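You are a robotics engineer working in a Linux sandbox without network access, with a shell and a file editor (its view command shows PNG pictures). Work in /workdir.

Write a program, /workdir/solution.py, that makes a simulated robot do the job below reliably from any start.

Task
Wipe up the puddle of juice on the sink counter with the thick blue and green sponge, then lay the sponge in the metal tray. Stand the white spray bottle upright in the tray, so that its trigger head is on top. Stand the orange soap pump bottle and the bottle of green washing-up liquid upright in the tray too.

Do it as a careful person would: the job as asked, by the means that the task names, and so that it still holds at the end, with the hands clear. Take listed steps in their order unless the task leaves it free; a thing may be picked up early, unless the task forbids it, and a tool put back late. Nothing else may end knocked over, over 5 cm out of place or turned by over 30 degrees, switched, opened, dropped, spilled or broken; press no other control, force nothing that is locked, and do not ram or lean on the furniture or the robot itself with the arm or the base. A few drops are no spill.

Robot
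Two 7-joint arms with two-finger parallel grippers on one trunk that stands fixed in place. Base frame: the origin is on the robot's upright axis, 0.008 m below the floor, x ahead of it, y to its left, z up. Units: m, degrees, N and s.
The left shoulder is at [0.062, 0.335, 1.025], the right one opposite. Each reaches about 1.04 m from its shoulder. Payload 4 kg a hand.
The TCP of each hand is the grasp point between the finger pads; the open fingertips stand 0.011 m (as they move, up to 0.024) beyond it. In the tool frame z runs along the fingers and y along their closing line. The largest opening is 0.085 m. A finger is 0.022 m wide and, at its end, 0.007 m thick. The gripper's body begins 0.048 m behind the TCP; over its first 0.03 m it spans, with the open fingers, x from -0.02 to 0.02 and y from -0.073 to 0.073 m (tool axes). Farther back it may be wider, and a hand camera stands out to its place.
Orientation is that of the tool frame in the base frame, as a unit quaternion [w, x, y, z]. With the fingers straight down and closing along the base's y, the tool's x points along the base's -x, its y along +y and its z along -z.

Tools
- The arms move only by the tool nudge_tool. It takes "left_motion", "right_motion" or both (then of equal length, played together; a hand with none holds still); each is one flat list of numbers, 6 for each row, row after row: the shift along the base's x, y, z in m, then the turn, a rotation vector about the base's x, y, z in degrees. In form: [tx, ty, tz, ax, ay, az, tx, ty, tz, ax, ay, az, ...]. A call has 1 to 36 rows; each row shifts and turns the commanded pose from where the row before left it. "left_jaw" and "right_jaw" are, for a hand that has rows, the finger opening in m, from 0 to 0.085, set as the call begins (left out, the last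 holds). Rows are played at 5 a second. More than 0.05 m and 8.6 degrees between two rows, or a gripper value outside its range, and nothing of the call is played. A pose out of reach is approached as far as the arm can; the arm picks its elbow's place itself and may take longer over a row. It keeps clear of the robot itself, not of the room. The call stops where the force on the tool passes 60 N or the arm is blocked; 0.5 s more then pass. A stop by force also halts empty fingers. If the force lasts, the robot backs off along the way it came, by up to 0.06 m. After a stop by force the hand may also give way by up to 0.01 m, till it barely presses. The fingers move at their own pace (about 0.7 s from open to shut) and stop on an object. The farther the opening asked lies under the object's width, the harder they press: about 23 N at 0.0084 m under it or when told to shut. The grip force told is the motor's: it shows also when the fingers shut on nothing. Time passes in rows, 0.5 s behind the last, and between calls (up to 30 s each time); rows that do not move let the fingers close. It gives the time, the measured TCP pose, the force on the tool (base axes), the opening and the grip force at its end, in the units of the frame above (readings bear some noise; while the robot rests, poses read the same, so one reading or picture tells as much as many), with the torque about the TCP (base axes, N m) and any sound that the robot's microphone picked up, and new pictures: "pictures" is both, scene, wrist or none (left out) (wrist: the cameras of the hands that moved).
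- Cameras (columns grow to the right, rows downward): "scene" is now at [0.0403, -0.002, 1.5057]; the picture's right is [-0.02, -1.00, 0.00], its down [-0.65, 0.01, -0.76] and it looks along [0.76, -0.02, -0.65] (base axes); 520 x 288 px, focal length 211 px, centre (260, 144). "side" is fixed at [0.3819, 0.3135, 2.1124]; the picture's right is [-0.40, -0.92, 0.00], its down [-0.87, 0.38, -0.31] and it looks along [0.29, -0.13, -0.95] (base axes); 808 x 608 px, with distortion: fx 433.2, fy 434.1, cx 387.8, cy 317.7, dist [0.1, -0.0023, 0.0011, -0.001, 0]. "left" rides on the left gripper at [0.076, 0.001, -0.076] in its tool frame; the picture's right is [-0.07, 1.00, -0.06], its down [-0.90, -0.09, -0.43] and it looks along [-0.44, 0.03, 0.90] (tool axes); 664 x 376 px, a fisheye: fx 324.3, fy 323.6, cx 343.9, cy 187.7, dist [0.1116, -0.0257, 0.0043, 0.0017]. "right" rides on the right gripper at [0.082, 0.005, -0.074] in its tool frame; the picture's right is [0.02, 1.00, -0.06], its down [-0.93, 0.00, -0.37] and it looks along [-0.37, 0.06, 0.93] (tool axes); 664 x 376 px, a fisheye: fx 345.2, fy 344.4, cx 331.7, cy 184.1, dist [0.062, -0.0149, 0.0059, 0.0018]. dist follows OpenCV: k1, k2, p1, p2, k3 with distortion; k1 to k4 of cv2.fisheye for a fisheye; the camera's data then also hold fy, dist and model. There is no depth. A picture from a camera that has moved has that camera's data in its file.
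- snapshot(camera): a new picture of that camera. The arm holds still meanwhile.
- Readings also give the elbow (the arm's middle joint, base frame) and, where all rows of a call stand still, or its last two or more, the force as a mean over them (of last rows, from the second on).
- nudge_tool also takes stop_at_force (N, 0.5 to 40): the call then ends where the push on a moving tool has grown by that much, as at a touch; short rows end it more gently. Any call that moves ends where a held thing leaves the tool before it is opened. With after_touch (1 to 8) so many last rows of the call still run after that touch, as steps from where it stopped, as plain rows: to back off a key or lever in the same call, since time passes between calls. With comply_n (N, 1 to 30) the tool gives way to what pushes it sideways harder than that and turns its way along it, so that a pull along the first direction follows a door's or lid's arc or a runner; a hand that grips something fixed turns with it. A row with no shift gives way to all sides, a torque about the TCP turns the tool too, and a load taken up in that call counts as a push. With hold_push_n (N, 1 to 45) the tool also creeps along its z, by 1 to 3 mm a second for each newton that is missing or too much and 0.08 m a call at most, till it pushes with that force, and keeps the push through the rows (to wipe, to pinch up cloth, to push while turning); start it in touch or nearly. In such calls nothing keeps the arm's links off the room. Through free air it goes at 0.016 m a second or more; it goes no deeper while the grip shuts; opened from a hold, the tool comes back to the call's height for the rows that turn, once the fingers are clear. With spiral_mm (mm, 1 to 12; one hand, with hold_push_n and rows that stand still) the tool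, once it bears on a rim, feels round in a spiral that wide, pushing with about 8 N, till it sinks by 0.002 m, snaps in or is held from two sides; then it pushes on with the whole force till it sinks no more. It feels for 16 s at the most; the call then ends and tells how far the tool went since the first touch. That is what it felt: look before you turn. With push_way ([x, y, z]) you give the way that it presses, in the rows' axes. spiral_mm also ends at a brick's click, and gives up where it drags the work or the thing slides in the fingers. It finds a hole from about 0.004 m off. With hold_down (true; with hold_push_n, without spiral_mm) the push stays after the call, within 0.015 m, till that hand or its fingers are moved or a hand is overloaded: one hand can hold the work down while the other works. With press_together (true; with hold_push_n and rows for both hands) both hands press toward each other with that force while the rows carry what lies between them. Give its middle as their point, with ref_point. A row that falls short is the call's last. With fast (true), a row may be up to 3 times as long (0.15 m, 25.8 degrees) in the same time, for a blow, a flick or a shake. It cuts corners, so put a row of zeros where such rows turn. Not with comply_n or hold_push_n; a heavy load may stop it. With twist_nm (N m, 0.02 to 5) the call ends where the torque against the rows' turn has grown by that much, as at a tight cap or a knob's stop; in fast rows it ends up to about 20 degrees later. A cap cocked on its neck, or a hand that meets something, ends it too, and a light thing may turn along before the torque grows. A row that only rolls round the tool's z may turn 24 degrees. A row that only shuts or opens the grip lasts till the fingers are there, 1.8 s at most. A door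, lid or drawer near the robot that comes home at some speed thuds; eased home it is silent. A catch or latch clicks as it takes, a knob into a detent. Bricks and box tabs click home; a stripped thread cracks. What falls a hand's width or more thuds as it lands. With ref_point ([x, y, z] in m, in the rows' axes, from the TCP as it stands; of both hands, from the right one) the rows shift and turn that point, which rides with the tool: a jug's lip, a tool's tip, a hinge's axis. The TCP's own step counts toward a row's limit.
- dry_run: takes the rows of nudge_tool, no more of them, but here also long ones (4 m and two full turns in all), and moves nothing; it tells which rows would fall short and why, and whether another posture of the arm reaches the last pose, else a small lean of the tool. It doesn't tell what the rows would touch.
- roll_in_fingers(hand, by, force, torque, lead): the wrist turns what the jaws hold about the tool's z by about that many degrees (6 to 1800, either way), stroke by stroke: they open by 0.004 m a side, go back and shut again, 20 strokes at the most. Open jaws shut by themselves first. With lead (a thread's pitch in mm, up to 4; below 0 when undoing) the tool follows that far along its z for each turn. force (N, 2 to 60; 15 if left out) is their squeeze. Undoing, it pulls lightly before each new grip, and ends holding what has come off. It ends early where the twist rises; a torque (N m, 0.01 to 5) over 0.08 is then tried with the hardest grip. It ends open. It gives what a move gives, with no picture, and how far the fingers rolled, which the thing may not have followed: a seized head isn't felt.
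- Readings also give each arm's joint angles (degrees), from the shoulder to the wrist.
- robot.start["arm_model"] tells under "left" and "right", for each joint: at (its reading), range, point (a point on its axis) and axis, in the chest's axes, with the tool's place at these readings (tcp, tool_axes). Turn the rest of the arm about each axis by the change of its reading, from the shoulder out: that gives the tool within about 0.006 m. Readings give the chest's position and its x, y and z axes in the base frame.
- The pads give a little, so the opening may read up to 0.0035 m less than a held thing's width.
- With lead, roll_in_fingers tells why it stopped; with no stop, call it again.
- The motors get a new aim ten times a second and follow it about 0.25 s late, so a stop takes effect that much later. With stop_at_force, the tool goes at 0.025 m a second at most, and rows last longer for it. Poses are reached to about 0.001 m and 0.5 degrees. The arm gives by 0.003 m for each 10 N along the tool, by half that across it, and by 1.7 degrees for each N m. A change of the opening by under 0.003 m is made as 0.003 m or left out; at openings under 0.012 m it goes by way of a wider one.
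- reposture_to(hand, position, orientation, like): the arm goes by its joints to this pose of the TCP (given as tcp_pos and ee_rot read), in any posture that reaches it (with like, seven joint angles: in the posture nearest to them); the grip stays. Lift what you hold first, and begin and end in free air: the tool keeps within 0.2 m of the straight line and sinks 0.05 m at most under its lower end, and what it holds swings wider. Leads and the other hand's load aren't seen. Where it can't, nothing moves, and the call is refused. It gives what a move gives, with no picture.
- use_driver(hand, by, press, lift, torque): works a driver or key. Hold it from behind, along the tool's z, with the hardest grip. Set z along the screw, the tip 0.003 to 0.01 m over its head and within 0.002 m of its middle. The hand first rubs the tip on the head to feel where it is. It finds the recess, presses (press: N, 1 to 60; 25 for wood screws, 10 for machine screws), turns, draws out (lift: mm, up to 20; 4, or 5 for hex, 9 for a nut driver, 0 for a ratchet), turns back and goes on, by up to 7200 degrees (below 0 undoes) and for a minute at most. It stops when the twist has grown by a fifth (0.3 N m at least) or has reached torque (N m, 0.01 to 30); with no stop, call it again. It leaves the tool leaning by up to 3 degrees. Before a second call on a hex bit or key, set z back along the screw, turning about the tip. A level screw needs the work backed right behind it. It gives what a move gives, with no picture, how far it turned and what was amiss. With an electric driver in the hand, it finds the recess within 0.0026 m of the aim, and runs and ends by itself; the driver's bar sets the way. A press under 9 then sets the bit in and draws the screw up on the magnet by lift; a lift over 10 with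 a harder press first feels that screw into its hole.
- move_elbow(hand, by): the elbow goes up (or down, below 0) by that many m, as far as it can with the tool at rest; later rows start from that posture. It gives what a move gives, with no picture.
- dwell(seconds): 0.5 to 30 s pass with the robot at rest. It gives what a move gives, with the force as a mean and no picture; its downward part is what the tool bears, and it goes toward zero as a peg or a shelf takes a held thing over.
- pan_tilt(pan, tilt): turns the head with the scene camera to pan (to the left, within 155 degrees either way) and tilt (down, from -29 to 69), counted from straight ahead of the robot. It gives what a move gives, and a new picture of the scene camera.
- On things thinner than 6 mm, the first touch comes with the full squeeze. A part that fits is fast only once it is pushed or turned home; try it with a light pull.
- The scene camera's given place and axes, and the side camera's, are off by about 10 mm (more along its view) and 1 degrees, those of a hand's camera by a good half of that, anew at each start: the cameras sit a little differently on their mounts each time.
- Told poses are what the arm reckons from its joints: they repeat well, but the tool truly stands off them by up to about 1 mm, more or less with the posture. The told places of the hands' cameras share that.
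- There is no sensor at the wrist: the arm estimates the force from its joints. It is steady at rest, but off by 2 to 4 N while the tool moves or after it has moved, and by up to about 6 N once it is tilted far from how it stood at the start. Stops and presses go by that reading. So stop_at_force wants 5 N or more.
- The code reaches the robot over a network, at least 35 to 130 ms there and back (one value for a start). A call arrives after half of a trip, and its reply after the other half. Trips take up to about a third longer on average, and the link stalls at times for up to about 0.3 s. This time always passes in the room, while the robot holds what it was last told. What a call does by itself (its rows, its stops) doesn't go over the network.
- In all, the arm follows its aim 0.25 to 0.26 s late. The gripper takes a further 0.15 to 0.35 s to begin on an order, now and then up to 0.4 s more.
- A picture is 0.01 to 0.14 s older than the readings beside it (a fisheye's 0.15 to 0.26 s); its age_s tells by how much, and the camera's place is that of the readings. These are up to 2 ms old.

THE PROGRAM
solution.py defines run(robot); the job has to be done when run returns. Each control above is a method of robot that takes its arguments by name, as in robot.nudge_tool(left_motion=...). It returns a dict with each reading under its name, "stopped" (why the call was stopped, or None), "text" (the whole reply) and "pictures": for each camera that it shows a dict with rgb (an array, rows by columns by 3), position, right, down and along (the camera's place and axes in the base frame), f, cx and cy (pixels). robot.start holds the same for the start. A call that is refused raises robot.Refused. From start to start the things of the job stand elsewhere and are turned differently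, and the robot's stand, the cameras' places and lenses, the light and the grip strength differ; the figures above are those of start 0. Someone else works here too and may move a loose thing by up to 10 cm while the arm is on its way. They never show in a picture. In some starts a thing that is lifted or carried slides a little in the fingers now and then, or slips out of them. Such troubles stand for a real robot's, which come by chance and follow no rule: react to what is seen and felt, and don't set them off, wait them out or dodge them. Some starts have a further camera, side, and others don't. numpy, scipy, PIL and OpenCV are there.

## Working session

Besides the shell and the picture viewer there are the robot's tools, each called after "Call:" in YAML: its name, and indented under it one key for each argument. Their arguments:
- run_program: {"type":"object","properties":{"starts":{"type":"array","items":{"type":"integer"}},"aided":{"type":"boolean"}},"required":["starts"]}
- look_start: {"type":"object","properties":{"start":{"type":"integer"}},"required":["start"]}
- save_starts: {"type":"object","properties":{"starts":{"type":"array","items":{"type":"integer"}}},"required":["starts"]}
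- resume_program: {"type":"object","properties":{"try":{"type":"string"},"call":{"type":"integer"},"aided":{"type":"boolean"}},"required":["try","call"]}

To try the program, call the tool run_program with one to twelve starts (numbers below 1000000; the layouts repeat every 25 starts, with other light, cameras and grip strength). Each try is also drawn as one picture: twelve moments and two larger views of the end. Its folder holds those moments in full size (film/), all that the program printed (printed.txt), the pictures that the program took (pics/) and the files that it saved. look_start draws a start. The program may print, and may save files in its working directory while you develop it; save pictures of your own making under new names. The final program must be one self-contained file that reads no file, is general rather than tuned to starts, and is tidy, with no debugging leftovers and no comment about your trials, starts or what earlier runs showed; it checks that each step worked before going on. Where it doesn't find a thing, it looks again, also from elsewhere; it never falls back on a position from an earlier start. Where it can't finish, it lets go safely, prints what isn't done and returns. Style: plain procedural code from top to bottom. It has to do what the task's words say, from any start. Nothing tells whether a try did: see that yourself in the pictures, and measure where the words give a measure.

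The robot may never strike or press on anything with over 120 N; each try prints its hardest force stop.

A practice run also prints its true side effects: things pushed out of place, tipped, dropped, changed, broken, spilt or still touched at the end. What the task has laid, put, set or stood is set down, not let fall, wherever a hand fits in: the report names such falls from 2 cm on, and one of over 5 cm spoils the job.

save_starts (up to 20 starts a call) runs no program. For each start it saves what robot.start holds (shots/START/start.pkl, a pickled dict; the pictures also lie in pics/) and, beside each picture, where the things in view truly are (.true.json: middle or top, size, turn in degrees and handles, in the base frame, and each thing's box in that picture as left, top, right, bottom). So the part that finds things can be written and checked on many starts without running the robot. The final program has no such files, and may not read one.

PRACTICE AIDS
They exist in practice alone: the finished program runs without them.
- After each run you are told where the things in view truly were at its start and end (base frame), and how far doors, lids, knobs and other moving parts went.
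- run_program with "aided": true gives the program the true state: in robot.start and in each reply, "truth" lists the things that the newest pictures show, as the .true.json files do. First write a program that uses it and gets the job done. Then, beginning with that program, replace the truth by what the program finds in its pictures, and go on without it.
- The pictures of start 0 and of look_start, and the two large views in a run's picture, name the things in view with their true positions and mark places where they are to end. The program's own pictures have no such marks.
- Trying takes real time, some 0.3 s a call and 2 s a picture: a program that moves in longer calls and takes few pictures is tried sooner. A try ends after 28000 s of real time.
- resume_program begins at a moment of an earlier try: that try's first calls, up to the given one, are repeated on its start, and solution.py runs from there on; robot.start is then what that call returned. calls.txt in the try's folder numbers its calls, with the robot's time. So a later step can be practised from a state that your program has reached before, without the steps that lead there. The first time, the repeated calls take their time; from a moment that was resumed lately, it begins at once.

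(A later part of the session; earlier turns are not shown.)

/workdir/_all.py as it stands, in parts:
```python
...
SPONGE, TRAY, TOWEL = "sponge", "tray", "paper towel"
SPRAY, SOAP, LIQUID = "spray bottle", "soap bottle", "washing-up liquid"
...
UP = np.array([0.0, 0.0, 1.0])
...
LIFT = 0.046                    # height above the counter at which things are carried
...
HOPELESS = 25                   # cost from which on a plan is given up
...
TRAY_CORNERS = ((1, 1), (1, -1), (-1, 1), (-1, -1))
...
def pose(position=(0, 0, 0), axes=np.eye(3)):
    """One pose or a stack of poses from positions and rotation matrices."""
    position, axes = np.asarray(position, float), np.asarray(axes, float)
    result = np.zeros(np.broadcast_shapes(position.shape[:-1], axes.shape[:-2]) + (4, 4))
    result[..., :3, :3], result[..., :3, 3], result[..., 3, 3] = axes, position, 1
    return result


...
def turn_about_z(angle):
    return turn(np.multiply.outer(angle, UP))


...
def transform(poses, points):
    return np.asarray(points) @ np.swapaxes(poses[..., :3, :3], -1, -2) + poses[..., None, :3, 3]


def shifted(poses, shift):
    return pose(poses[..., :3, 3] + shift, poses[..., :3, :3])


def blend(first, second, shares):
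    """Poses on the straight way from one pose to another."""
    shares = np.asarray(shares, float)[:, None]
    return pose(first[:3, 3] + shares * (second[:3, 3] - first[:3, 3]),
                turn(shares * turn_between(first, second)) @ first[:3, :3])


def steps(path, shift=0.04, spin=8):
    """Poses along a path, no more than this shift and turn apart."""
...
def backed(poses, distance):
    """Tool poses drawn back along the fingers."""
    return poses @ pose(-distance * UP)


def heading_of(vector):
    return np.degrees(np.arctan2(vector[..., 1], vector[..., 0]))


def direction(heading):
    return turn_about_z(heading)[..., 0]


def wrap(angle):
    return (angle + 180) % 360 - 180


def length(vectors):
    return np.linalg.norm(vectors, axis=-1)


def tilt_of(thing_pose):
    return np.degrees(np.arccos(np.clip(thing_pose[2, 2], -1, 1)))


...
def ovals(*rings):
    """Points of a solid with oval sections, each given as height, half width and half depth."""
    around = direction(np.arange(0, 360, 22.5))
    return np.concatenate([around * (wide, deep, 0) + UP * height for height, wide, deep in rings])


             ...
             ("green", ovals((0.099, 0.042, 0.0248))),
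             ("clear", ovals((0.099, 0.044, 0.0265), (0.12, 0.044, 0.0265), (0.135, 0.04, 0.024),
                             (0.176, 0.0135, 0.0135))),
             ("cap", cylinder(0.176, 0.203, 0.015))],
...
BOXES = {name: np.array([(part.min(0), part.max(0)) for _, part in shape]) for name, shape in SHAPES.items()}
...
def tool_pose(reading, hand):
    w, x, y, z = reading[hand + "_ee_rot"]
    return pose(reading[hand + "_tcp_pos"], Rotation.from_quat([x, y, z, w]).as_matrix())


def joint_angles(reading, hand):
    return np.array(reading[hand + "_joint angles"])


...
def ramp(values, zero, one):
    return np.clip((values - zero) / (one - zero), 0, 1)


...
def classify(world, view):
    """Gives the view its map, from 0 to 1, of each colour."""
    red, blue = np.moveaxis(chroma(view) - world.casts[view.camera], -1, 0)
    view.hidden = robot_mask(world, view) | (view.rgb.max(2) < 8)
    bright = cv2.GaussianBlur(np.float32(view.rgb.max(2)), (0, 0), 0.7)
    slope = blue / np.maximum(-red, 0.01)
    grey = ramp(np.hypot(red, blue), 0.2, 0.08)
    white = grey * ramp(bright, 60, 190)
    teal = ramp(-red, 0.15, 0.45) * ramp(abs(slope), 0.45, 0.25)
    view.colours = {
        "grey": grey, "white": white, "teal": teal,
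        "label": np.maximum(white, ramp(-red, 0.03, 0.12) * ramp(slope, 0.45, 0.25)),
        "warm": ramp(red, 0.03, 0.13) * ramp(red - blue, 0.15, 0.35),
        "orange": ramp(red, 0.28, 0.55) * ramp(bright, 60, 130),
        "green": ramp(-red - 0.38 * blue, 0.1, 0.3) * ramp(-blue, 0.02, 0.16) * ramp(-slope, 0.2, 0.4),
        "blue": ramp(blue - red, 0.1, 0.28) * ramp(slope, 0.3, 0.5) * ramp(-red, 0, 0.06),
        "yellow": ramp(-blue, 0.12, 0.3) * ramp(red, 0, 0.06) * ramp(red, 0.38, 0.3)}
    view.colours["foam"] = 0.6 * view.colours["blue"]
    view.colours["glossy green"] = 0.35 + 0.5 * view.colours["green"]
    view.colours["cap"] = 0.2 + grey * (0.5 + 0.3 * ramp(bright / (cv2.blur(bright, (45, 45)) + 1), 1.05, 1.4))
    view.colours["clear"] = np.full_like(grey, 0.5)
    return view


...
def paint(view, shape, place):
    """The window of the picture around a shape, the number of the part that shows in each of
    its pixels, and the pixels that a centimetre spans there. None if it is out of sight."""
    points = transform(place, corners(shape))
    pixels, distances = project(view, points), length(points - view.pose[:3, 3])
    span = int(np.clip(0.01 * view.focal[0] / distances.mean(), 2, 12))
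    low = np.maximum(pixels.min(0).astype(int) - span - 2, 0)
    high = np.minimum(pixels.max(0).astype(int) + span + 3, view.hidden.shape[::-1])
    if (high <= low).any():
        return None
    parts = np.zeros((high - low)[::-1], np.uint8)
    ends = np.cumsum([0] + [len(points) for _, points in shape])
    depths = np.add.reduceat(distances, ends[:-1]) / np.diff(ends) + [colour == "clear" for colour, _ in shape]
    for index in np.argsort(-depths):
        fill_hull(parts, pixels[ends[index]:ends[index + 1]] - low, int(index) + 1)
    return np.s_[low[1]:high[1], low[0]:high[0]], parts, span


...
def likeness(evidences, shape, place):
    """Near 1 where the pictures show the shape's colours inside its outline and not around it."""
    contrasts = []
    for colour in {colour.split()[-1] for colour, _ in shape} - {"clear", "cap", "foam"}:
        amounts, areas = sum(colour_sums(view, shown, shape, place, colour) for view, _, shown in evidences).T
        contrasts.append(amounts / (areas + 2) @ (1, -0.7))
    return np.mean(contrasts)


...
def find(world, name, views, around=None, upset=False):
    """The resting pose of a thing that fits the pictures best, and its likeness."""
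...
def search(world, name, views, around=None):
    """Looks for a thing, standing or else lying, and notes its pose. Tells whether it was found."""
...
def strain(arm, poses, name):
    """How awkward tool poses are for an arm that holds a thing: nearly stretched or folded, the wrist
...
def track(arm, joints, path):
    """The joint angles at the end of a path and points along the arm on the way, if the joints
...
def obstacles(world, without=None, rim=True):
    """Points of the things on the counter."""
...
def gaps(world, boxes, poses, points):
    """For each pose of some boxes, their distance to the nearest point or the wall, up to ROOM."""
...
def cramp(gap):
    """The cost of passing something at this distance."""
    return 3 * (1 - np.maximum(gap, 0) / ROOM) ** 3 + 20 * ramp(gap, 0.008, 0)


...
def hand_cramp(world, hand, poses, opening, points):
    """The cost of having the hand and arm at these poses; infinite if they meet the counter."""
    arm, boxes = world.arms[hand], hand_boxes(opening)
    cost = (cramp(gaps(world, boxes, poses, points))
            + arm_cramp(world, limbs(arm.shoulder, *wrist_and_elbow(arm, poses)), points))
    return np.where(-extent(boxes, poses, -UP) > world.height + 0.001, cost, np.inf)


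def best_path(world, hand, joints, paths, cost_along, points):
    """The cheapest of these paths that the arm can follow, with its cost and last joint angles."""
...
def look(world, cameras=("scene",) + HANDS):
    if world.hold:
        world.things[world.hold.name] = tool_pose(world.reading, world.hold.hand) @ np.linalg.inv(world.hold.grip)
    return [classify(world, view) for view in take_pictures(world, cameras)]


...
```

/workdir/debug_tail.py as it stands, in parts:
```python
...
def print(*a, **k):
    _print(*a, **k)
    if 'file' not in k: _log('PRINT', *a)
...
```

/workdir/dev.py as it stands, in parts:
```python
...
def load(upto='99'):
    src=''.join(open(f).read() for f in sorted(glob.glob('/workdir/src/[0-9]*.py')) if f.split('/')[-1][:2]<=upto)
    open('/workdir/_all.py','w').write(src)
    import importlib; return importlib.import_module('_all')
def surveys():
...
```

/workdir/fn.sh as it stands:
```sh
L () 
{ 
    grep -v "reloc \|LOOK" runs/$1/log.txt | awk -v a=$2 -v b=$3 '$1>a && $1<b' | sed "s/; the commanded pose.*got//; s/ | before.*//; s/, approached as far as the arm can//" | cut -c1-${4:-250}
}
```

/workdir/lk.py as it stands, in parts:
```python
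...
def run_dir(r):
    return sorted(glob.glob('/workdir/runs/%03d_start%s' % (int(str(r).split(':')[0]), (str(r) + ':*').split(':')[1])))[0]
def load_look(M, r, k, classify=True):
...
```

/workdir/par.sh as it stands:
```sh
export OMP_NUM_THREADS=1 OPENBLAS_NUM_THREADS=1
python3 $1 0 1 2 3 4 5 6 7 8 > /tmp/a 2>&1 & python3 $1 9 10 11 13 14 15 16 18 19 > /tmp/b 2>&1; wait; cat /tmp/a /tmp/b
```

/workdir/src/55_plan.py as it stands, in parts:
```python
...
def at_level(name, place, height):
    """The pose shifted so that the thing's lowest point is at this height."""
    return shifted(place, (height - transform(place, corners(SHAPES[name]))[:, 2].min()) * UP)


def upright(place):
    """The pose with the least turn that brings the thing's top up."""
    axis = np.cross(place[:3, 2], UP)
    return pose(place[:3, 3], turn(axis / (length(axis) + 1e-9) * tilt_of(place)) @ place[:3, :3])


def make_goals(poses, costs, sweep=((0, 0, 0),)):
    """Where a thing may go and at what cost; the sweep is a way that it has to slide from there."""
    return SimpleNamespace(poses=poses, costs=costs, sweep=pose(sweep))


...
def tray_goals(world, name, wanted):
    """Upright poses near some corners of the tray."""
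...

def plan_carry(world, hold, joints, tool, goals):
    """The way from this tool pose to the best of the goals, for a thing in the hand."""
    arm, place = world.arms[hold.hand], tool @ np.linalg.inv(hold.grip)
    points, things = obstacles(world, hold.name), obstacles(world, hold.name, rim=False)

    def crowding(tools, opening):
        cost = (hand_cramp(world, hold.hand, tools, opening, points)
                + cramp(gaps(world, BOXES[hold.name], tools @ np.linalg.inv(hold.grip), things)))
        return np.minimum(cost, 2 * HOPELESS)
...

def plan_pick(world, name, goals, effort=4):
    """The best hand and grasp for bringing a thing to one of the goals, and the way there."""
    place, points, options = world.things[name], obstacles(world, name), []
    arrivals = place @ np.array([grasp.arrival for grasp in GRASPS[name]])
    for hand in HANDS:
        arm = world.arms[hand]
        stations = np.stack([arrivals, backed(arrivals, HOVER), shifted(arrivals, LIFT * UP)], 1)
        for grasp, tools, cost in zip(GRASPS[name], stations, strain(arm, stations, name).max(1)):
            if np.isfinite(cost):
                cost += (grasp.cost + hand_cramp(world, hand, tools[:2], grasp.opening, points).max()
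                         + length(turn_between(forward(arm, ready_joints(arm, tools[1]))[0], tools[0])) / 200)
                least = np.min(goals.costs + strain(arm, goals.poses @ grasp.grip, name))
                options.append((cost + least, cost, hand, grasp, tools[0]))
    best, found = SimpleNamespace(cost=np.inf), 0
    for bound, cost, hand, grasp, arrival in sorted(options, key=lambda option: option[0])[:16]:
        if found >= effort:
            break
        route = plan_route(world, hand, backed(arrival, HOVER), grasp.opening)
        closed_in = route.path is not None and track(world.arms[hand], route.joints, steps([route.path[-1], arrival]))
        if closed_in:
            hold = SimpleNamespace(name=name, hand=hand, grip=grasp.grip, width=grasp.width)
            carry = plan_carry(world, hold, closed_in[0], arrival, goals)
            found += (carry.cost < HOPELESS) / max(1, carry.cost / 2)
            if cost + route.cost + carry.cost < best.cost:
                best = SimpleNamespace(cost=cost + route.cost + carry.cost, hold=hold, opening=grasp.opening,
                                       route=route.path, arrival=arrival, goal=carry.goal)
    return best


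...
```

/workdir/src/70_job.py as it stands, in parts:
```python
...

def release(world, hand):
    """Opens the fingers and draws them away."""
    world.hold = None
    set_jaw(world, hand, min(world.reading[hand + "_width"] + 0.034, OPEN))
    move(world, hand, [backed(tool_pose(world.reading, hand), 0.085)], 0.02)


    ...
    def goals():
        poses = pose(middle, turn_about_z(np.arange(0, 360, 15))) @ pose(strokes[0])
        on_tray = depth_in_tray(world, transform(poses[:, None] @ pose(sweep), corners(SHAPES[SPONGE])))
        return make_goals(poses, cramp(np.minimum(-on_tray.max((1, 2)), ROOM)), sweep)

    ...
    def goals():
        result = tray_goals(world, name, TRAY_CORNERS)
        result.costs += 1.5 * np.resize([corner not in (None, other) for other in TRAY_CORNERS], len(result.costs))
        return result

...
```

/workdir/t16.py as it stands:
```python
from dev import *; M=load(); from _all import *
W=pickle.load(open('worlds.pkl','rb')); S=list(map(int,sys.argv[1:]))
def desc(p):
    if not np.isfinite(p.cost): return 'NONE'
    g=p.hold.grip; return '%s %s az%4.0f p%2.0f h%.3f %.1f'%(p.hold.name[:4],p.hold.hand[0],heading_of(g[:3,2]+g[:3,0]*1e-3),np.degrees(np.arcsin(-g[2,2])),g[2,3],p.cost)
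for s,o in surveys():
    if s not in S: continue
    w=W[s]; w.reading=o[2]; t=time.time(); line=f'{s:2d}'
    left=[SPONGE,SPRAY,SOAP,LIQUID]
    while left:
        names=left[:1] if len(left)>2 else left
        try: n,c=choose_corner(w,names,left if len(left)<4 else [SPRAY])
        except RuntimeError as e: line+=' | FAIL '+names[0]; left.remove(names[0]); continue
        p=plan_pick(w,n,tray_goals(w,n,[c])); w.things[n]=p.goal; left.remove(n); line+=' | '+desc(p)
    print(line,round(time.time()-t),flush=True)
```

View /workdir/v/lk.png

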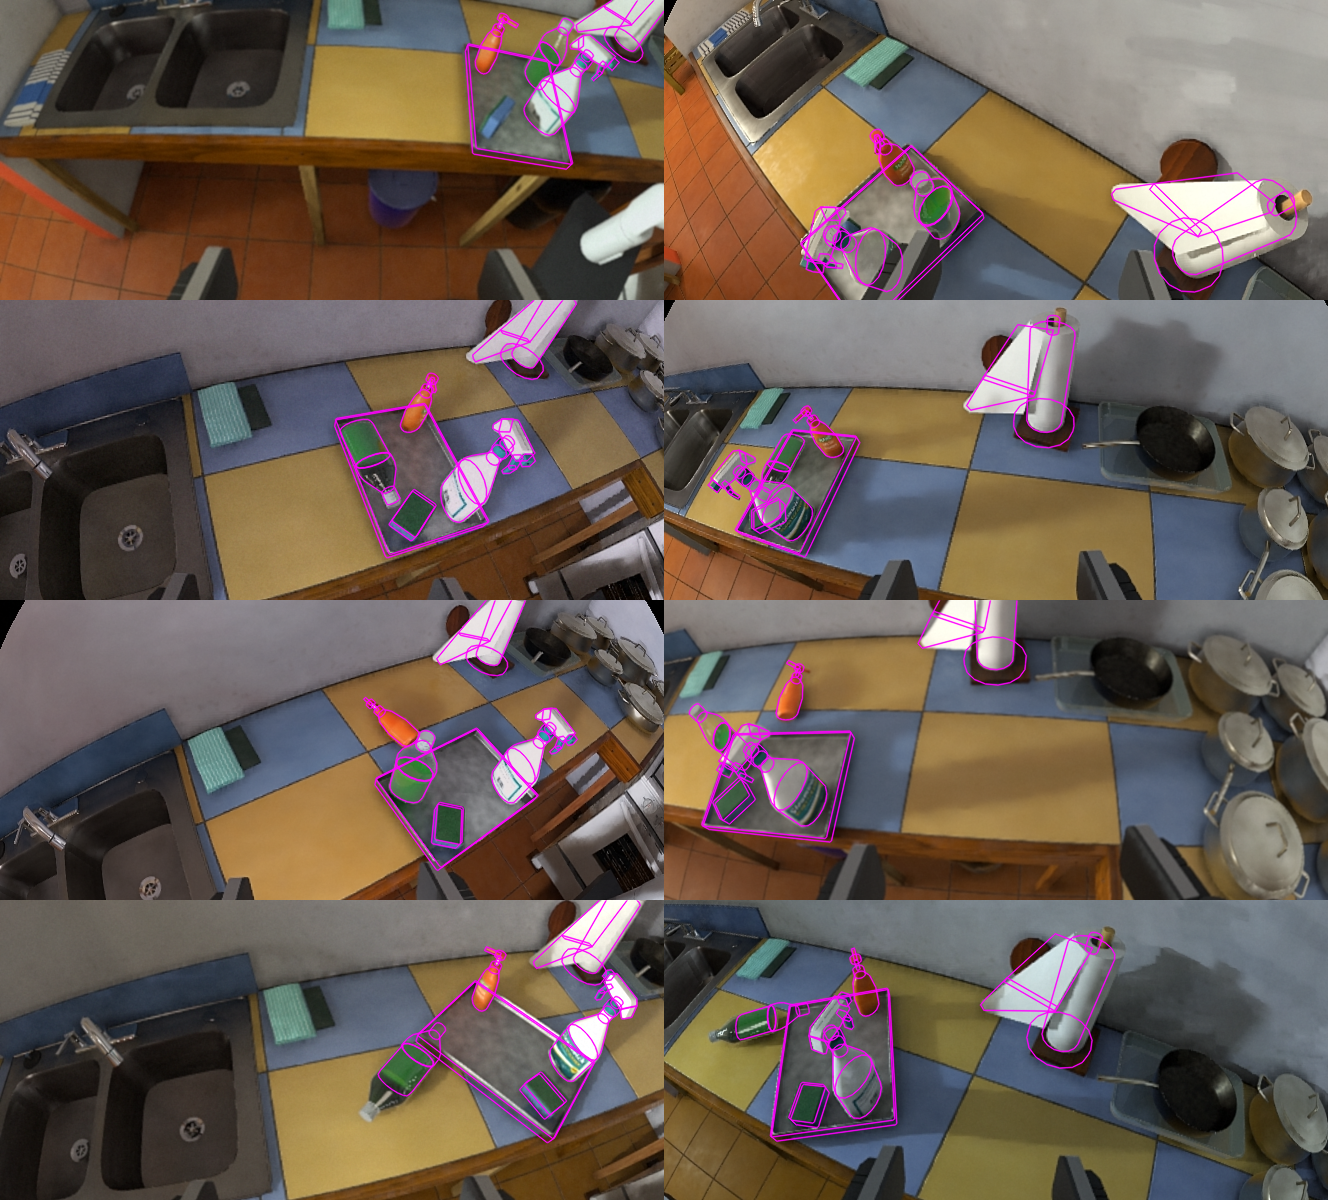

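```bash
cd /workdir && . fn.sh; L 016_start3 190 235 190 | sed 's/ q \[[^]]*\]//' | grep -v find; echo; L 016_start1 208 250 190 | sed 's/ q \[[^]]*\]//' | grep -v find; echo;  L 016_start3 66 82 190
```

```text
 197.1 #134 repos r 0  [0.4987, -0.5613, 1.4279] F [-1.0, -0.4, -1.6] w 0.0847 0.1   
 200.9 #135 nudge r 16 {'right_jaw': 0.07} [0.4425, -0.4943, 1.0572] F [-0.8, -0.4, -1.2] w 0.0699 0.0   
 203.0 #139 nudge r 5  [0.4594, -0.496, 1.0094] F [-0.9, -0.4, -0.5] w 0.0699 0.0   
 204.8 #143 nudge r 4  [0.4675, -0.4969, 0.9818] F [-0.1, 0.2, 0.8] w 0.0699 0.0   
 206.7 #144 nudge r 6 {'stop_at_force': 12} [0.4737, -0.4972, 0.9618] F [0.6, 0.0, -0.7] w 0.0699 0.0   
 208.2 #145 nudge r 1 {'right_jaw': 0.0} [0.474, -0.497, 0.9625] F [1.0, 0.0, 0.1] w 0.0333 39.5   
 211.1 #146 nudge r 11  [0.5082, -0.5109, 1.0165] F [-0.3, -0.2, -5.6] w 0.0326 40.0    T:spra [0.535, -0.471, 0.993] y150.0 t73
 214.3 #147 nudge r 13  [0.5578, -0.4974, 1.0684] F [-0.9, 0.9, -5.5] w 0.0311 39.4    T:spra [0.571, -0.462, 1.029] y165.0 t52
 217.5 #148 nudge r 13  [0.5948, -0.4543, 1.1055] F [0.7, -0.3, -6.8] w 0.0311 39.8    T:spra [0.599, -0.432, 1.055] y180.0 t31
 220.7 #149 nudge r 13  [0.6041, -0.3944, 1.1241] F [1.4, -0.4, -9.5] w 0.0311 39.3    T:spra [0.61, -0.393, 1.068] y-166.0 t6
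 223.9 #150 nudge r 13  [0.589, -0.3496, 1.1585] F [0.7, 0.9, -8.9] w 0.0311 39.3    T:spra [0.599, -0.358, 1.104] y-154.0 t6
 223.9   INHAND spray  at [0.602, -0.358, 1.102] yaw 28 tilt 4 ERR [2, 0, -2] dyaw 2 truetilt 6 q 0.76
 226.9 #154 nudge r 9  [0.6132, -0.2897, 1.1636] F [1.5, 0.5, -8.8] w 0.0311 39.8    T:spra [0.623, -0.296, 1.109] y-148.0 t4
 229.5 #155 nudge r 10  [0.6471, -0.2001, 1.1637] F [0.0, 1.3, -9.5] w 0.0311 39.2    T:spra [0.656, -0.204, 1.108] y-139.0 t2
 229.5   INHAND spray  at [0.659, -0.203, 1.106] yaw 43 tilt 0 ERR [3, 1, -3] dyaw 2 truetilt 2 q 0.69
 231.4 #159 nudge r 4  [0.6479, -0.1992, 1.1634] F [-0.2, 0.6, -10.0] w 0.0311 40.0   
 234.8 #160 nudge r 17 {'stop_at_force': 6} [0.6473, -0.1999, 1.1225] F [2.0, 0.3, -4.8] w 0.0311 40.0 row 14 (right hand): FORCE   T:spra [0.656, -0.203, 1
 234.8   INHAND spray  at [0.659, -0.202, 1.065] yaw 43 tilt 0 ERR [3, 1, -2] dyaw 2 truetilt 2 q 0.67

 214.8 #137 repos r 0  [0.5388, -0.1975, 1.4273] F [-2.0, 1.6, -1.9] w 0.0851 0.0   
 218.6 #138 nudge r 16 {'right_jaw': 0.075} [0.5157, -0.2717, 1.04] F [-0.2, 2.9, 0.7] w 0.0752 0.0   
 220.8 #142 nudge r 5  [0.5187, -0.2822, 0.9933] F [-1.4, 1.0, -0.9] w 0.0752 0.2   
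 223.0 #146 nudge r 4  [0.5152, -0.2891, 0.9643] F [-0.5, 1.7, -0.1] w 0.0752 0.1   
 224.8 #147 nudge r 6 {'stop_at_force': 12} [0.5144, -0.2933, 0.9464] F [0.3, 2.1, 4.4] w 0.0762 1.9   
 226.6 #148 nudge r 1 {'right_jaw': 0.0} [0.5151, -0.2937, 0.948] F [2.1, 1.0, 7.9] w 0.0256 29.8    T:spon [0.47, -0.279, 0.945] yNone tNone
 229.7 #149 nudge r 11  [0.5386, -0.2972, 0.9754] F [-3.0, 3.9, -2.6] w 0.0253 30.0    T:spon [0.491, -0.27, 0.949] yNone tNone T:soap [0.538, -0.359, 0.947] y1
 232.9 #150 nudge r 13  [0.5644, -0.3228, 1.0154] F [-1.1, 3.7, -4.8] w 0.0253 29.8    T:soap [0.552, -0.37, 0.968] y-15.0 t59
 236.2 #151 nudge r 13  [0.5725, -0.3607, 1.0414] F [-2.9, 2.9, -6.7] w 0.0253 29.2    T:soap [0.557, -0.386, 0.98] y-31.0 t40
 239.4 #152 nudge r 13  [0.56, -0.4032, 1.0541] F [-2.1, 4.1, -6.9] w 0.0253 29.8    T:soap [0.554, -0.407, 0.987] y-46.0 t20
 242.7 #153 nudge r 13  [0.5379, -0.4279, 1.087] F [-4.4, 2.0, -9.0] w 0.0253 30.1    T:soap [0.544, -0.42, 1.02] y-57.0 t5
 242.7   INHAND soap b at [0.546, -0.421, 1.019] yaw -55 tilt 6 ERR [2, -2, -1] dyaw 2 truetilt 5 q 0.68
 246.5 #157 nudge r 9  [0.6026, -0.4283, 1.0923] F [-4.1, 0.6, -8.0] w 0.0253 30.2    T:soap [0.616, -0.418, 1.027] y-68.0 t1
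 246.5   INHAND soap b at [0.619, -0.418, 1.025] yaw -64 tilt 0 ERR [3, 0, -2] dyaw 4 truetilt 1 q 0.67

  66.5 #36 nudge l 4  [0.6596, 0.4367, 1.0093] F [0.7, -0.2, 0.0] w 0.0451 5.1 q [0, 45, 28, 47, -20, 90, -144]   
  70.1 #37 nudge l 18 {'stop_at_force': 6} [0.6602, 0.4366, 0.9613] F [0.6, 1.9, 2.1] w 0.0455 6.1 q [1, 46, 28, 54, -20, 83, -143] row 15 (left hand): FORCE   T:spon [0.663, 0.436, 0.944] y
  76.7 #38 nudge l 30 {'hold_push_n': 8} [0.6484, 0.3887, 0.9535] F [0.3, -4.9, 7.9] w 0.0459 8.3 q [7, 44, 29, 61, -21, 79, -145]    T:spon [0.651, 0.386, 0.943] yNone tNone
  78.5 #39 nudge l 6  [0.6583, 0.4415, 1.0038] F [1.3, 0.7, -1.5] w 0.0451 5.9 q [0, 45, 30, 48, -20, 90, -144]    T:spon [0.661, 0.441, 0.984] yNone tNone
  78.5   INHAND sponge at [0.658, 0.442, 0.982] yaw 165 tilt 1 ERR [-3, 1, -2] q 0.85
  78.5   redness 432 [-0.007, 0.012]
  78.5 PRINT Trouble: there is no safe way to carry the sponge
  78.5   INHAND sponge at [0.658, 0.442, 0.982] yaw 165 tilt 1 ERR [-3, 2, -2] q 0.84
  81.5 #46 nudge l 7  [0.659, 0.4413, 1.011] F [1.5, 1.3, -1.3] w 0.0451 5.2 q [0, 45, 27, 46, -18, 91, -132]    T:spon [0.662, 0.44, 0.991] yNone tNone
```

```bash
cd /workdir && grep "find {'upset': True} sponge" runs/016_start1/log.txt | head -4 | cut -c1-150; python3 - <<'E'
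p='src/55_plan.py'; s=open(p).read()
i=s.index('def plan_carry'); j=s.index('def plan_pick')
s=s[:i]+'''def carry_paths(world, hold, place, goal):
    """Ways for a held thing from its place to above a goal; the direct one comes first.
    A thing that lies is stood up first, with its foot close to the counter."""
    def carried(thing_pose, height=LIFT):
        return shifted(thing_pose, (world.height + height - thing_pose[2, 3]) * UP)

    start, end = [place, at_level(hold.name, place, world.height + LIFT)], carried(goal)
    if tilt_of(place) > 40:
        shares = np.linspace(0, 1, 7)[1:]
        swung = blend(place, upright(place), shares)
        swung = pose(swung[:, :3, 3], turn_about_z(shares * spin_between(place, goal)) @ swung[:, :3, :3])
        start = [place, *(at_level(hold.name, stage, world.height + 0.01) for stage in swung), carried(swung[-1])]
    middle, across = blend(start[-1], end, [0.5])[0], direction(heading_of((end - start[-1])[:3, 3]) + 90)
    inward = -0.12 * direction(heading_of(middle[:3, 3] - world.arms[hold.hand].shoulder))
    detours = [[], [shifted(start[-1], inward)], [shifted(end, inward)], [carried(start[-1], 0.07), carried(end, 0.07)]]
    detours += [[shifted(middle, aside * across)] for aside in (-0.16, -0.07, 0.07, 0.16)]
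    return [np.array(start + via + [end]) @ hold.grip for via in detours]


def plan_carry(world, hold, joints, tool, goals):
    """The way from this tool pose to the best of the goals, for a thing in the hand. The goals are
    judged in stages, the cheapest first: by the reach, by the room there, and by the way there."""
    arm, place = world.arms[hold.hand], tool @ np.linalg.inv(hold.grip)
    points, things = obstacles(world, hold.name), obstacles(world, hold.name, rim=False)

    def crowding(tools, opening):
        cost = (hand_cramp(world, hold.hand, tools, opening, points)
                + cramp(gaps(world, BOXES[hold.name], tools @ np.linalg.inv(hold.grip), things)))
        return np.minimum(cost, 2 * HOPELESS)

    def cost_along(tools):
        away = ramp(length((tools - tool)[:, :2, 3]), 0.005, 0.05)
        return away * (crowding(tools, hold.width) + np.minimum(strain(arm, tools, hold.name), 10) / 2)

    ends = goals.poses[:, None] @ goals.sweep @ hold.grip
    ends = np.concatenate([ends, backed(ends[:, -1:], 0.06)], 1)
    stations = np.concatenate([ends, shifted(ends[:, :1], LIFT * UP)], 1)
    spins = spin_between(place, goals.poses)
    costs = goals.costs + strain(arm, stations, hold.name).max(1) + abs(spins) / 300
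    best, judged, tried = SimpleNamespace(cost=np.inf), set(), 0
    while costs.min() < min(best.cost, HOPELESS) and len(judged) < 80 and tried < min(2 + best.cost / 4, 8):
        index = np.argmin(costs)
        alike = (abs(spins - spins[index]) < 20) & (length((goals.poses - goals.poses[index])[:, :3, 3]) < 0.04)
        if index not in judged:
            judged.add(index)
            extra = crowding(ends[index], hold.width + 0.025).max()
            costs[index] += extra
            costs[alike] += 0.2 * (extra > 10)
            continue
        paths = carry_paths(world, hold, place, goals.poses[index])
        direct = cost_along(steps(paths[0])).max() < 0.3
        way = best_path(world, hold.hand, joints, paths[:1] if direct else paths, cost_along, points)
        if way.cost + costs[index] < best.cost and track(arm, way.joints, steps([way.path[-1], *ends[index]])):
            best = SimpleNamespace(cost=way.cost + costs[index], path=way.path, goal=goals.poses[index])
        costs[alike] += 0.3
        costs[index], tried = np.inf, tried + 1
    return best


'''+s[j:]
s=s.replace('''def make_goals(''','''def spin_between(place, goals):
    """How far a thing has to be turned about z, once it is upright, to come to each of the goals."""
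    return wrap(heading_of(goals[..., :3, 0]) - heading_of(upright(place)[:3, 0]))


def make_goals(''')
open(p,'w').write(s)
p='src/70_job.py'; s=open(p).read()
s=s.replace('''            release(world, hand)
            return
''','''            world.things[name] = at_level(name, upright(place), goal[2, 3])
            release(world, hand)
            return
''')
open(p,'w').write(s)
E
time bash par.sh t16.py
cat > t32.py <<'E'
from dev import *; M=load(); from _all import *; import lk
w,vs,t=lk.load_look(M,'16:3',sys.argv[1]); print(w.hold.name)
p=plan_carry(w,w.hold,joint_angles(w.reading,'left'),tool_pose(w.reading,'left'),tray_goals(w,SPONGE,TRAY_CORNERS)); print(p.cost)
E
python3 t32.py $(grep LOOK runs/016_start3/log.txt | awk '$1>78 && $1<79 {print $3}' | head -1)
```

```text
 242.7   find {'upset': True} sponge at [0.492, -0.271, 0.944] yaw 91 tilt 90 ERR [1, -1, -5] q 0.31
 246.5   find {'upset': True} sponge at [0.435, -0.422, 0.93] yaw 98 tilt 0 ERR [-56, -152, -19] q 0.00
 253.5   find {'upset': True} sponge at [0.299, -0.502, 0.926] yaw 110 tilt 0 ERR [-192, -232, -23] q 0.00
 263.6   find {'upset': True} sponge at [0.493, -0.269, 0.944] yaw 92 tilt 90 ERR [2, 1, -5] q 0.18
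Traceback (most recent call last):
  File "/workdir/t16.py", line 9, in <module>
    left=[SPONGE,SPRAY,SOAP,LIQUID]
          ^^^^^^
NameError: name 'SPONGE' is not defined
 9 | spon l az   0 p60 h0.031 2.1 | spra r az  45 p 8 h0.197 2.3 | soap r az 173 p20 h0.133 1.4 | wash l az -90 p50 h0.196 1.5 15
10 | spon l az 180 p70 h0.032 3.1 | spra r az 180 p50 h0.258 1.4 | soap l az -82 p12 h0.132 4.3 | wash l az -15 p35 h0.195 1.3 9
11 | spon l az   0 p60 h0.031 2.4 | spra r az   0 p60 h0.259 1.9 | soap r az  68 p12 h0.132 2.7 | wash r az -30 p35 h0.195 1.1 14
13 | spon l az   0 p60 h0.031 2.2 | spra r az 180 p50 h0.258 1.1 | soap l az-142 p32 h0.134 1.6 | wash l az  15 p35 h0.195 1.2 4
14 | spon l az 180 p70 h0.032 2.3 | spra r az   0 p50 h0.258 1.9 | soap r az 143 p20 h0.133 1.8 | wash l az -30 p35 h0.195 1.4 18
15 | spon l az   0 p70 h0.032 2.1 | spra r az   0 p40 h0.257 0.9 | soap l az  23 p12 h0.132 3.0 | wash l az -15 p50 h0.196 1.1 11
16 | spon l az 180 p70 h0.032 2.3 | spra r az 180 p20 h0.257 1.7 | soap l az -22 p12 h0.132 3.8 | wash l az  30 p35 h0.195 1.3 11
18 | spon l az 180 p80 h0.032 2.0 | spra r az 180 p30 h0.258 1.3 | soap l az -52 p32 h0.134 2.0 | wash l az-135 p35 h0.195 1.4 8
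19 | spon l az   0 p60 h0.031 1.6 | spra r az -45 p 8 h0.197 3.5 | soap l az  -7 p12 h0.132 2.1 | wash l az 180 p22 h0.193 1.3 9
sponge
1.3666281374395397
real	1m39.778s
user	1m39.622s
sys	0m0.179s
```

```bash
cd /workdir && python3 - <<'E'
s=open('dev.py').read()
s=s.replace("    open('/workdir/_all.py','w').write(src)\n","    import os; t='/workdir/v/_all%d'%os.getpid(); open(t,'w').write(src); os.replace(t,'/workdir/_all.py')\n")
open('dev.py','w').write(s)
p='src/30_camera.py'; s=open(p).read()
s=s.replace('''    view.colours["clear"] =''','''    view.colours["plastic"] = 0.5 + 0.2 * ramp(bright, 90, 40)
    view.colours["clear"] =''')
open(p,'w').write(s)
p='src/15_shapes.py'; s=open(p).read()
s=s.replace('''("clear", ovals((0.099, 0.044, 0.0265), (0.12, 0.044, 0.0265), (0.135, 0.04, 0.024),
                             (0.176''','''("plastic", ovals((0.099, 0.044, 0.0265), (0.12, 0.044, 0.0265), (0.135, 0.04, 0.024),
                               (0.176''')
open(p,'w').write(s)
p='src/40_things.py'; s=open(p).read()
s=s.replace('''    depths = np.add.reduceat(distances, ends[:-1]) / np.diff(ends) + [colour == "clear" for colour, _ in shape]
''','''    depths = np.add.reduceat(distances, ends[:-1]) / np.diff(ends)
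    depths += [colour in ("clear", "plastic") for colour, _ in shape]
''').replace('{"clear", "cap", "foam"}','{"clear", "plastic", "cap", "foam"}')
open(p,'w').write(s)
E
cat > t33.py <<'E'
from dev import *; M=load(); from _all import *; import lk,re
for r in ('16:5','16:2','12:7'):
    ks=sorted(int(re.search(r'look(\d+)', f).group(1)) for f in glob.glob(lk.run_dir(r) + '/look*.pkl'))
    for k in ks[-9::4]:
        w,vs,t=lk.load_look(M,r,k); w.things.pop(LIQUID,None)
        p,q=find(w,LIQUID,vs,upset=True); print(r,k,np.int32(1000*(transform(p,[(0,0,0.1015)])[0]-t[LIQUID]['centre'])),round(heading_of(p[:3,2])),round(q,2),t[LIQUID]['tilt'])
E
python3 t33.py; bash build.sh
```

```text
16:5 29 [0 0 0] 124 0.84 90
16:5 33 [ 2 -1  0] 124 0.83 90
16:5 37 [ 1 -1  0] 124 0.83 90
16:2 27 [6 3 0] 179 0.81 90
16:2 31 [5 1 0] 180 0.82 90
16:2 35 [5 1 0] 180 0.82 90
12:7 37 [ 1  2 -1] 0 0.87 0
12:7 41 [ 3  0 -1] 0 0.79 0
12:7 45 [ 7  7 -8] 66 0.79 90
1538 solution.py
```

Call:
run_program:
  starts: [25,26,27,28,29,30,31,32,33,34,35,36]
  aided: true

```text
start 25: the program ran to its end; ended at 279 s after 181 calls; force stops 0; side effects: none; picture: runs/017_start25/film.png
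truly, at the start (base frame, m): sponge middle [0.519, 0.515, 0.944]; baking tray middle [0.66, -0.072, 0.94], turned -138.0 degrees; spray bottle middle [0.71, -0.466, 1.062], turned -96.0 degrees; hand soap bottle middle [0.942, 0.123, 0.997], turned 60.0 degrees; washing-up liquid bottle middle [0.966, 0.368, 1.029], turned -132.0 degrees
truly, at the end (base frame, m): sponge middle [0.55, -0.101, 0.948]; baking tray middle [0.66, -0.072, 0.94], turned -138.0 degrees; spray bottle middle [0.772, -0.044, 1.066], turned -92.0 degrees; hand soap bottle middle [0.617, -0.213, 1.001], turned 71.0 degrees; washing-up liquid bottle middle [0.689, 0.051, 1.033], turned -130.0 degrees
truly, parts that move: spray bottle trigger turns from 0 (shut) to 20 (open) degrees: -0 at the start, -0 to -0 on the way, -0 at the end; hand soap pump slides from 0 (shut) to 12 (open) mm: -0 at the start, -0 to -0 on the way, -0 at the end; hanging paper towel turns from 0 (shut) to 50 (open) degrees: -0 at the start, -0 to -0 on the way, -0 at the end
Done.

start 26: the program ran to its end; ended at 253 s after 180 calls; force stops 0; side effects: none; picture: runs/017_start26/film.png
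truly, at the start (base frame, m): sponge middle [0.74, 0.042, 0.929]; baking tray middle [0.494, -0.377, 0.924], turned 128.0 degrees; spray bottle middle [0.231, -0.588, 1.046], turned -8.0 degrees; hand soap bottle middle [0.811, -0.472, 0.981], turned 99.0 degrees; washing-up liquid bottle middle [0.824, -0.611, 1.013], turned -90.0 degrees; spray bottle trigger middle [0.195, -0.583, 1.137], turned to -0.0 degrees (shut 0.0, open 20.0)
truly, at the end (base frame, m): sponge middle [0.467, -0.274, 0.932]; baking tray middle [0.494, -0.377, 0.924], turned 128.0 degrees; spray bottle middle [0.494, -0.497, 1.051], turned -17.0 degrees; hand soap bottle middle [0.374, -0.339, 0.985], turned 82.0 degrees; washing-up liquid bottle middle [0.606, -0.415, 1.017], turned -93.0 degrees; spray bottle trigger middle [0.459, -0.486, 1.141], turned to -0.0 degrees (shut 0.0, open 20.0)
truly, parts that move: spray bottle trigger turns from 0 (shut) to 20 (open) degrees: -0 at the start, -0 to -0 on the way, -0 at the end; hand soap pump slides from 0 (shut) to 12 (open) mm: -0 at the start, -0 to -0 on the way, -0 at the end; hanging paper towel turns from 0 (shut) to 50 (open) degrees: -0 at the start, -0 to -0 on the way, -0 at the end
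Done.

start 27: the program ran to its end; ended at 241 s after 175 calls; force stops 0; side effects: none; picture: runs/017_start27/film.png
truly, at the start (base frame, m): sponge middle [0.577, 0.483, 0.942]; baking tray middle [0.667, 0.1, 0.937], turned 178.0 degrees; spray bottle middle [0.508, -0.326, 1.06], turned -62.0 degrees; hand soap bottle middle [0.923, -0.185, 0.994], turned -112.0 degrees; washing-up liquid bottle middle [0.963, 0.101, 1.027], turned -149.0 degrees; spray bottle trigger middle [0.491, -0.293, 1.151], turned to -0.0 degrees (shut 0.0, open 20.0)
truly, at the end (base frame, m): sponge middle [0.563, 0.155, 0.945]; baking tray middle [0.667, 0.1, 0.937], turned 178.0 degrees; spray bottle middle [0.559, 0.029, 1.064], turned -18.0 degrees; hand soap bottle middle [0.786, 0.025, 0.998], turned -96.0 degrees; washing-up liquid bottle middle [0.774, 0.156, 1.031], turned -161.0 degrees
truly, parts that move: spray bottle trigger turns from 0 (shut) to 20 (open) degrees: -0 at the start, -0 to -0 on the way, -0 at the end; hand soap pump slides from 0 (shut) to 12 (open) mm: -0 at the start, -0 to -0 on the way, -0 at the end; hanging paper towel turns from 0 (shut) to 50 (open) degrees: -0 at the start, -0 to -0 on the way, -0 at the end
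Done.

start 28: the program ran to its end; ended at 352 s after 195 calls; force stops 0; side effects: hand soap tipped; picture: runs/017_start28/film.png
truly, at the start (base frame, m): sponge middle [0.519, 0.536, 0.944]; baking tray middle [0.61, -0.058, 0.941], turned 134.0 degrees; spray bottle middle [0.614, -0.513, 1.062], turned 130.0 degrees; hand soap bottle middle [0.941, 0.174, 0.996], turned -52.0 degrees; washing-up liquid bottle middle [0.747, 0.343, 1.029], turned -109.0 degrees
truly, at the end (base frame, m): sponge middle [0.479, -0.021, 0.949]; baking tray middle [0.61, -0.061, 0.941], turned 133.0 degrees; spray bottle middle [0.632, -0.208, 1.067], turned 162.0 degrees; hand soap bottle middle [0.829, -0.026, 0.957], turned -29.0 degrees; washing-up liquid bottle middle [0.563, 0.093, 1.034], turned -118.0 degrees
truly, parts that move: spray bottle trigger turns from 0 (shut) to 20 (open) degrees: -0 at the start, -0 to -0 on the way, -0 at the end; hand soap pump slides from 0 (shut) to 12 (open) mm: -0 at the start, -0 to 1.2 on the way, -0 at the end; hanging paper towel turns from 0 (shut) to 50 (open) degrees: -0 at the start, -0 to -0 on the way, -0 at the end
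Trouble: stopped in row 9 (left hand): the held thing left the tool; the commanded pose is now the measured one
Trouble: there is no safe way to take the soap bottle
Trouble: there is no safe way to take the soap bottle
Trouble: there is no safe way to take the soap bottle
Trouble: there is no safe way to take the soap bottle
Trouble: there is no safe way to take the soap bottle
Trouble: there is no safe way to take the soap bottle
Trouble: there is no safe way to take the soap bottle
Trouble: there is no safe way to take the soap bottle
Not done: the soap bottle isn't in the tray as asked.

start 29: the program ran to its end; ended at 391 s after 220 calls; force stops 0; side effects: spray cleaner tipped; spray cleaner on the floor; spray cleaner was dropped, not set down; picture: runs/017_start29/film.png
truly, at the start (base frame, m): sponge middle [0.768, 0.444, 0.935]; baking tray middle [0.598, 0.031, 0.931], turned 96.0 degrees; spray bottle middle [0.606, -0.343, 1.053], turned -28.0 degrees; hand soap bottle middle [0.791, 0.171, 0.987], turned 103.0 degrees; washing-up liquid bottle middle [0.912, 0.167, 1.02], turned 86.0 degrees; spray bottle trigger middle [0.573, -0.326, 1.143], turned to -0.0 degrees (shut 0.0, open 20.0)
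truly, at the end (base frame, m): sponge middle [0.53, 0.125, 0.939]; baking tray middle [0.598, 0.031, 0.931], turned 96.0 degrees; spray bottle middle [-0.445, -0.51, 0.026], turned -47.0 degrees; hand soap bottle middle [0.678, 0.156, 0.991], turned 141.0 degrees; washing-up liquid bottle middle [0.682, -0.075, 1.024], turned 85.0 degrees
truly, parts that move: spray bottle trigger turns from 0 (shut) to 20 (open) degrees: -0 at the start, -0 to -0 on the way, -0 at the end; hand soap pump slides from 0 (shut) to 12 (open) mm: -0 at the start, -0 to 0.2 on the way, -0 at the end; hanging paper towel turns from 0 (shut) to 50 (open) degrees: -0 at the start, -0 to -0 on the way, -0 at the end
Trouble: stopped in row 5 (right hand): the held thing left the tool; the commanded pose is now the measured one
Not done: the spray bottle isn't in the tray as asked.

start 30: the program ran to its end; ended at 253 s after 177 calls; force stops 0; side effects: none; picture: runs/017_start30/film.png
truly, at the start (base frame, m): sponge middle [0.627, 0.445, 0.929]; baking tray middle [0.691, -0.042, 0.926], turned -152.0 degrees; spray bottle middle [0.73, -0.549, 1.047], turned 166.0 degrees; hand soap bottle middle [0.986, 0.096, 0.981], turned 170.0 degrees; washing-up liquid bottle middle [0.814, 0.367, 1.014], turned -92.0 degrees
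truly, at the end (base frame, m): sponge middle [0.552, -0.039, 0.934]; baking tray middle [0.691, -0.042, 0.926], turned -152.0 degrees; spray bottle middle [0.611, -0.163, 1.052], turned 163.0 degrees; hand soap bottle middle [0.853, -0.052, 0.986], turned 176.0 degrees; washing-up liquid bottle middle [0.763, 0.095, 1.019], turned -100.0 degrees
truly, parts that move: hand soap pump slides from 0 (shut) to 12 (open) mm: -0 at the start, -0 to -0 on the way, -0 at the end; spray bottle trigger turns from 0 (shut) to 20 (open) degrees: -0 at the start, -0 to -0 on the way, -0 at the end; hanging paper towel turns from 0 (shut) to 50 (open) degrees: -0 at the start, -0 to -0 on the way, -0 at the end
Done.

start 31: the program ran to its end; ended at 280 s after 179 calls; force stops 0; side effects: none; picture: runs/017_start31/film.png
truly, at the start (base frame, m): sponge middle [0.581, 0.293, 0.935]; baking tray middle [0.625, -0.213, 0.931], turned 146.0 degrees; spray bottle middle [0.486, -0.85, 1.054], turned 30.0 degrees; hand soap bottle middle [0.879, -0.391, 0.988], turned -3.0 degrees; washing-up liquid bottle middle [0.963, -0.061, 1.021], turned -18.0 degrees
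truly, at the end (base frame, m): sponge middle [0.524, -0.209, 0.94]; baking tray middle [0.625, -0.213, 0.931], turned 146.0 degrees; spray bottle middle [0.734, -0.229, 1.058], turned 99.0 degrees; hand soap bottle middle [0.669, -0.34, 0.992], turned -36.0 degrees; washing-up liquid bottle middle [0.576, -0.095, 1.025], turned -44.0 degrees
truly, parts that move: spray bottle trigger turns from 0 (shut) to 20 (open) degrees: -0 at the start, -0 to -0 on the way, -0 at the end; hand soap pump slides from 0 (shut) to 12 (open) mm: -0 at the start, -0 to -0 on the way, -0 at the end; hanging paper towel turns from 0 (shut) to 50 (open) degrees: -0 at the start, -0 to -0 on the way, -0 at the end
Done.

start 32: the program ran to its end; ended at 281 s after 175 calls; force stops 0; side effects: none; picture: runs/017_start32/film.png
truly, at the start (base frame, m): sponge middle [0.524, 0.368, 0.929]; baking tray middle [0.647, -0.087, 0.925], turned 55.0 degrees; spray bottle middle [0.675, -0.419, 1.047], turned -69.0 degrees; hand soap bottle middle [0.985, -0.147, 0.981], turned 88.0 degrees; washing-up liquid bottle middle [0.952, 0.301, 1.014], turned 158.0 degrees; spray bottle trigger middle [0.662, -0.385, 1.137], turned to -0.0 degrees (shut 0.0, open 20.0)
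truly, at the end (base frame, m): sponge middle [0.553, -0.126, 0.933]; baking tray middle [0.647, -0.087, 0.925], turned 55.0 degrees; spray bottle middle [0.754, -0.025, 1.051], turned -7.0 degrees; hand soap bottle middle [0.63, -0.238, 0.986], turned 113.0 degrees; washing-up liquid bottle middle [0.649, 0.049, 1.018], turned -165.0 degrees
truly, parts that move: spray bottle trigger turns from 0 (shut) to 20 (open) degrees: -0 at the start, -0 to -0 on the way, -0 at the end; hand soap pump slides from 0 (shut) to 12 (open) mm: -0 at the start, -0 to -0 on the way, -0 at the end; hanging paper towel turns from 0 (shut) to 50 (open) degrees: -0 at the start, -0 to -0 on the way, -0 at the end
Done.

start 33: the program ran to its end; ended at 243 s after 173 calls; force stops 0; side effects: none; picture: runs/017_start33/film.png
truly, at the start (base frame, m): sponge middle [0.488, 0.48, 0.944]; baking tray middle [0.644, 0.116, 0.94], turned -179.0 degrees; spray bottle middle [0.65, -0.225, 1.062], turned -99.0 degrees; hand soap bottle middle [0.935, -0.008, 0.996], turned 123.0 degrees; washing-up liquid bottle middle [0.927, 0.347, 1.029], turned 54.0 degrees; spray bottle trigger middle [0.656, -0.189, 1.153], turned to -0.0 degrees (shut 0.0, open 20.0)
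truly, at the end (base frame, m): sponge middle [0.533, 0.166, 0.948]; baking tray middle [0.644, 0.116, 0.94], turned -179.0 degrees; spray bottle middle [0.767, 0.061, 1.066], turned -103.0 degrees; hand soap bottle middle [0.522, 0.027, 1.001], turned 176.0 degrees; washing-up liquid bottle middle [0.756, 0.192, 1.033], turned 29.0 degrees
truly, parts that move: spray bottle trigger turns from 0 (shut) to 20 (open) degrees: -0 at the start, -0 to -0 on the way, -0 at the end; hand soap pump slides from 0 (shut) to 12 (open) mm: -0 at the start, -0 to -0 on the way, -0 at the end; hanging paper towel turns from 0 (shut) to 50 (open) degrees: -0 at the start, -0 to -0 on the way, -0 at the end
Done.

start 34: the program ran to its end; ended at 260 s after 177 calls; force stops 0; side effects: none; picture: runs/017_start34/film.png
truly, at the start (base frame, m): sponge middle [0.758, 0.562, 0.936]; baking tray middle [0.622, -0.048, 0.933], turned 30.0 degrees; spray bottle middle [0.723, -0.358, 1.055], turned 84.0 degrees; hand soap bottle middle [0.951, -0.061, 0.989], turned -138.0 degrees; washing-up liquid bottle middle [0.797, 0.383, 1.022], turned -82.0 degrees
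truly, at the end (base frame, m): sponge middle [0.493, -0.052, 0.941]; baking tray middle [0.622, -0.048, 0.933], turned 30.0 degrees; spray bottle middle [0.701, 0.063, 1.059], turned 118.0 degrees; hand soap bottle middle [0.771, -0.054, 0.993], turned -114.0 degrees; washing-up liquid bottle middle [0.548, -0.171, 1.026], turned -97.0 degrees
truly, parts that move: spray bottle trigger turns from 0 (shut) to 20 (open) degrees: -0 at the start, -0 to -0 on the way, -0 at the end; swivel spout turns from -74 (shut) to 0 (open) degrees: 0 at the start, 0 to 0 on the way, 0 at the end; hand soap pump slides from 0 (shut) to 12 (open) mm: -0 at the start, -0 to -0 on the way, -0 at the end; hanging paper towel turns from 0 (shut) to 50 (open) degrees: -0 at the start, -0 to -0 on the way, -0 at the end
Done.

start 35: the program ran to its end; ended at 262 s after 188 calls; force stops 0; side effects: none; picture: runs/017_start35/film.png
truly, at the start (base frame, m): sponge middle [0.791, 0.451, 0.933]; baking tray middle [0.654, -0.088, 0.93], turned 74.0 degrees; spray bottle middle [0.517, -0.479, 1.051], turned -56.0 degrees; hand soap bottle middle [1.004, 0.084, 0.985], turned 76.0 degrees; washing-up liquid bottle middle [0.845, 0.303, 1.018], turned 20.0 degrees; spray bottle trigger middle [0.496, -0.449, 1.142], turned to -0.0 degrees (shut 0.0, open 20.0)
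truly, at the end (base frame, m): sponge middle [0.617, 0.037, 0.937]; baking tray middle [0.654, -0.088, 0.93], turned 74.0 degrees; spray bottle middle [0.554, -0.201, 1.056], turned -16.0 degrees; hand soap bottle middle [0.709, -0.193, 0.99], turned 10.0 degrees; washing-up liquid bottle middle [0.764, 0.011, 1.022], turned 46.0 degrees
truly, parts that move: spray bottle trigger turns from 0 (shut) to 20 (open) degrees: -0 at the start, -0 to -0 on the way, -0 at the end; hand soap pump slides from 0 (shut) to 12 (open) mm: -0 at the start, -0 to -0 on the way, -0 at the end; hanging paper towel turns from 0 (shut) to 50 (open) degrees: -0 at the start, -0 to -0 on the way, -0 at the end
Done.

start 36: the program ran to its end; ended at 251 s after 179 calls; force stops 0; side effects: none; picture: runs/017_start36/film.png
truly, at the start (base frame, m): sponge middle [0.763, -0.019, 0.932]; baking tray middle [0.514, -0.372, 0.929], turned -47.0 degrees; spray bottle middle [0.246, -0.663, 1.05], turned 154.0 degrees; hand soap bottle middle [0.641, -0.816, 0.984], turned -95.0 degrees; washing-up liquid bottle middle [0.845, -0.512, 1.017], turned -153.0 degrees; spray bottle trigger middle [0.279, -0.679, 1.141], turned to -0.0 degrees (shut 0.0, open 20.0)
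truly, at the end (base frame, m): sponge middle [0.466, -0.246, 0.937]; baking tray middle [0.514, -0.372, 0.929], turned -47.0 degrees; spray bottle middle [0.408, -0.379, 1.055], turned 160.0 degrees; hand soap bottle middle [0.666, -0.412, 0.989], turned -46.0 degrees; washing-up liquid bottle middle [0.547, -0.529, 1.021], turned -133.0 degrees; spray bottle trigger middle [0.442, -0.391, 1.146], turned to -0.0 degrees (shut 0.0, open 20.0); washing-up liquid cap middle [0.547, -0.529, 1.114], turned -133.0 degrees
truly, parts that move: spray bottle trigger turns from 0 (shut) to 20 (open) degrees: -0 at the start, -0 to -0 on the way, -0 at the end; hanging paper towel turns from 0 (shut) to 50 (open) degrees: -0 at the start, -0 to -0 on the way, -0 at the end; hand soap pump slides from 0 (shut) to 12 (open) mm: -0 at the start, -0 to -0 on the way, -0 at the end
Done.
```

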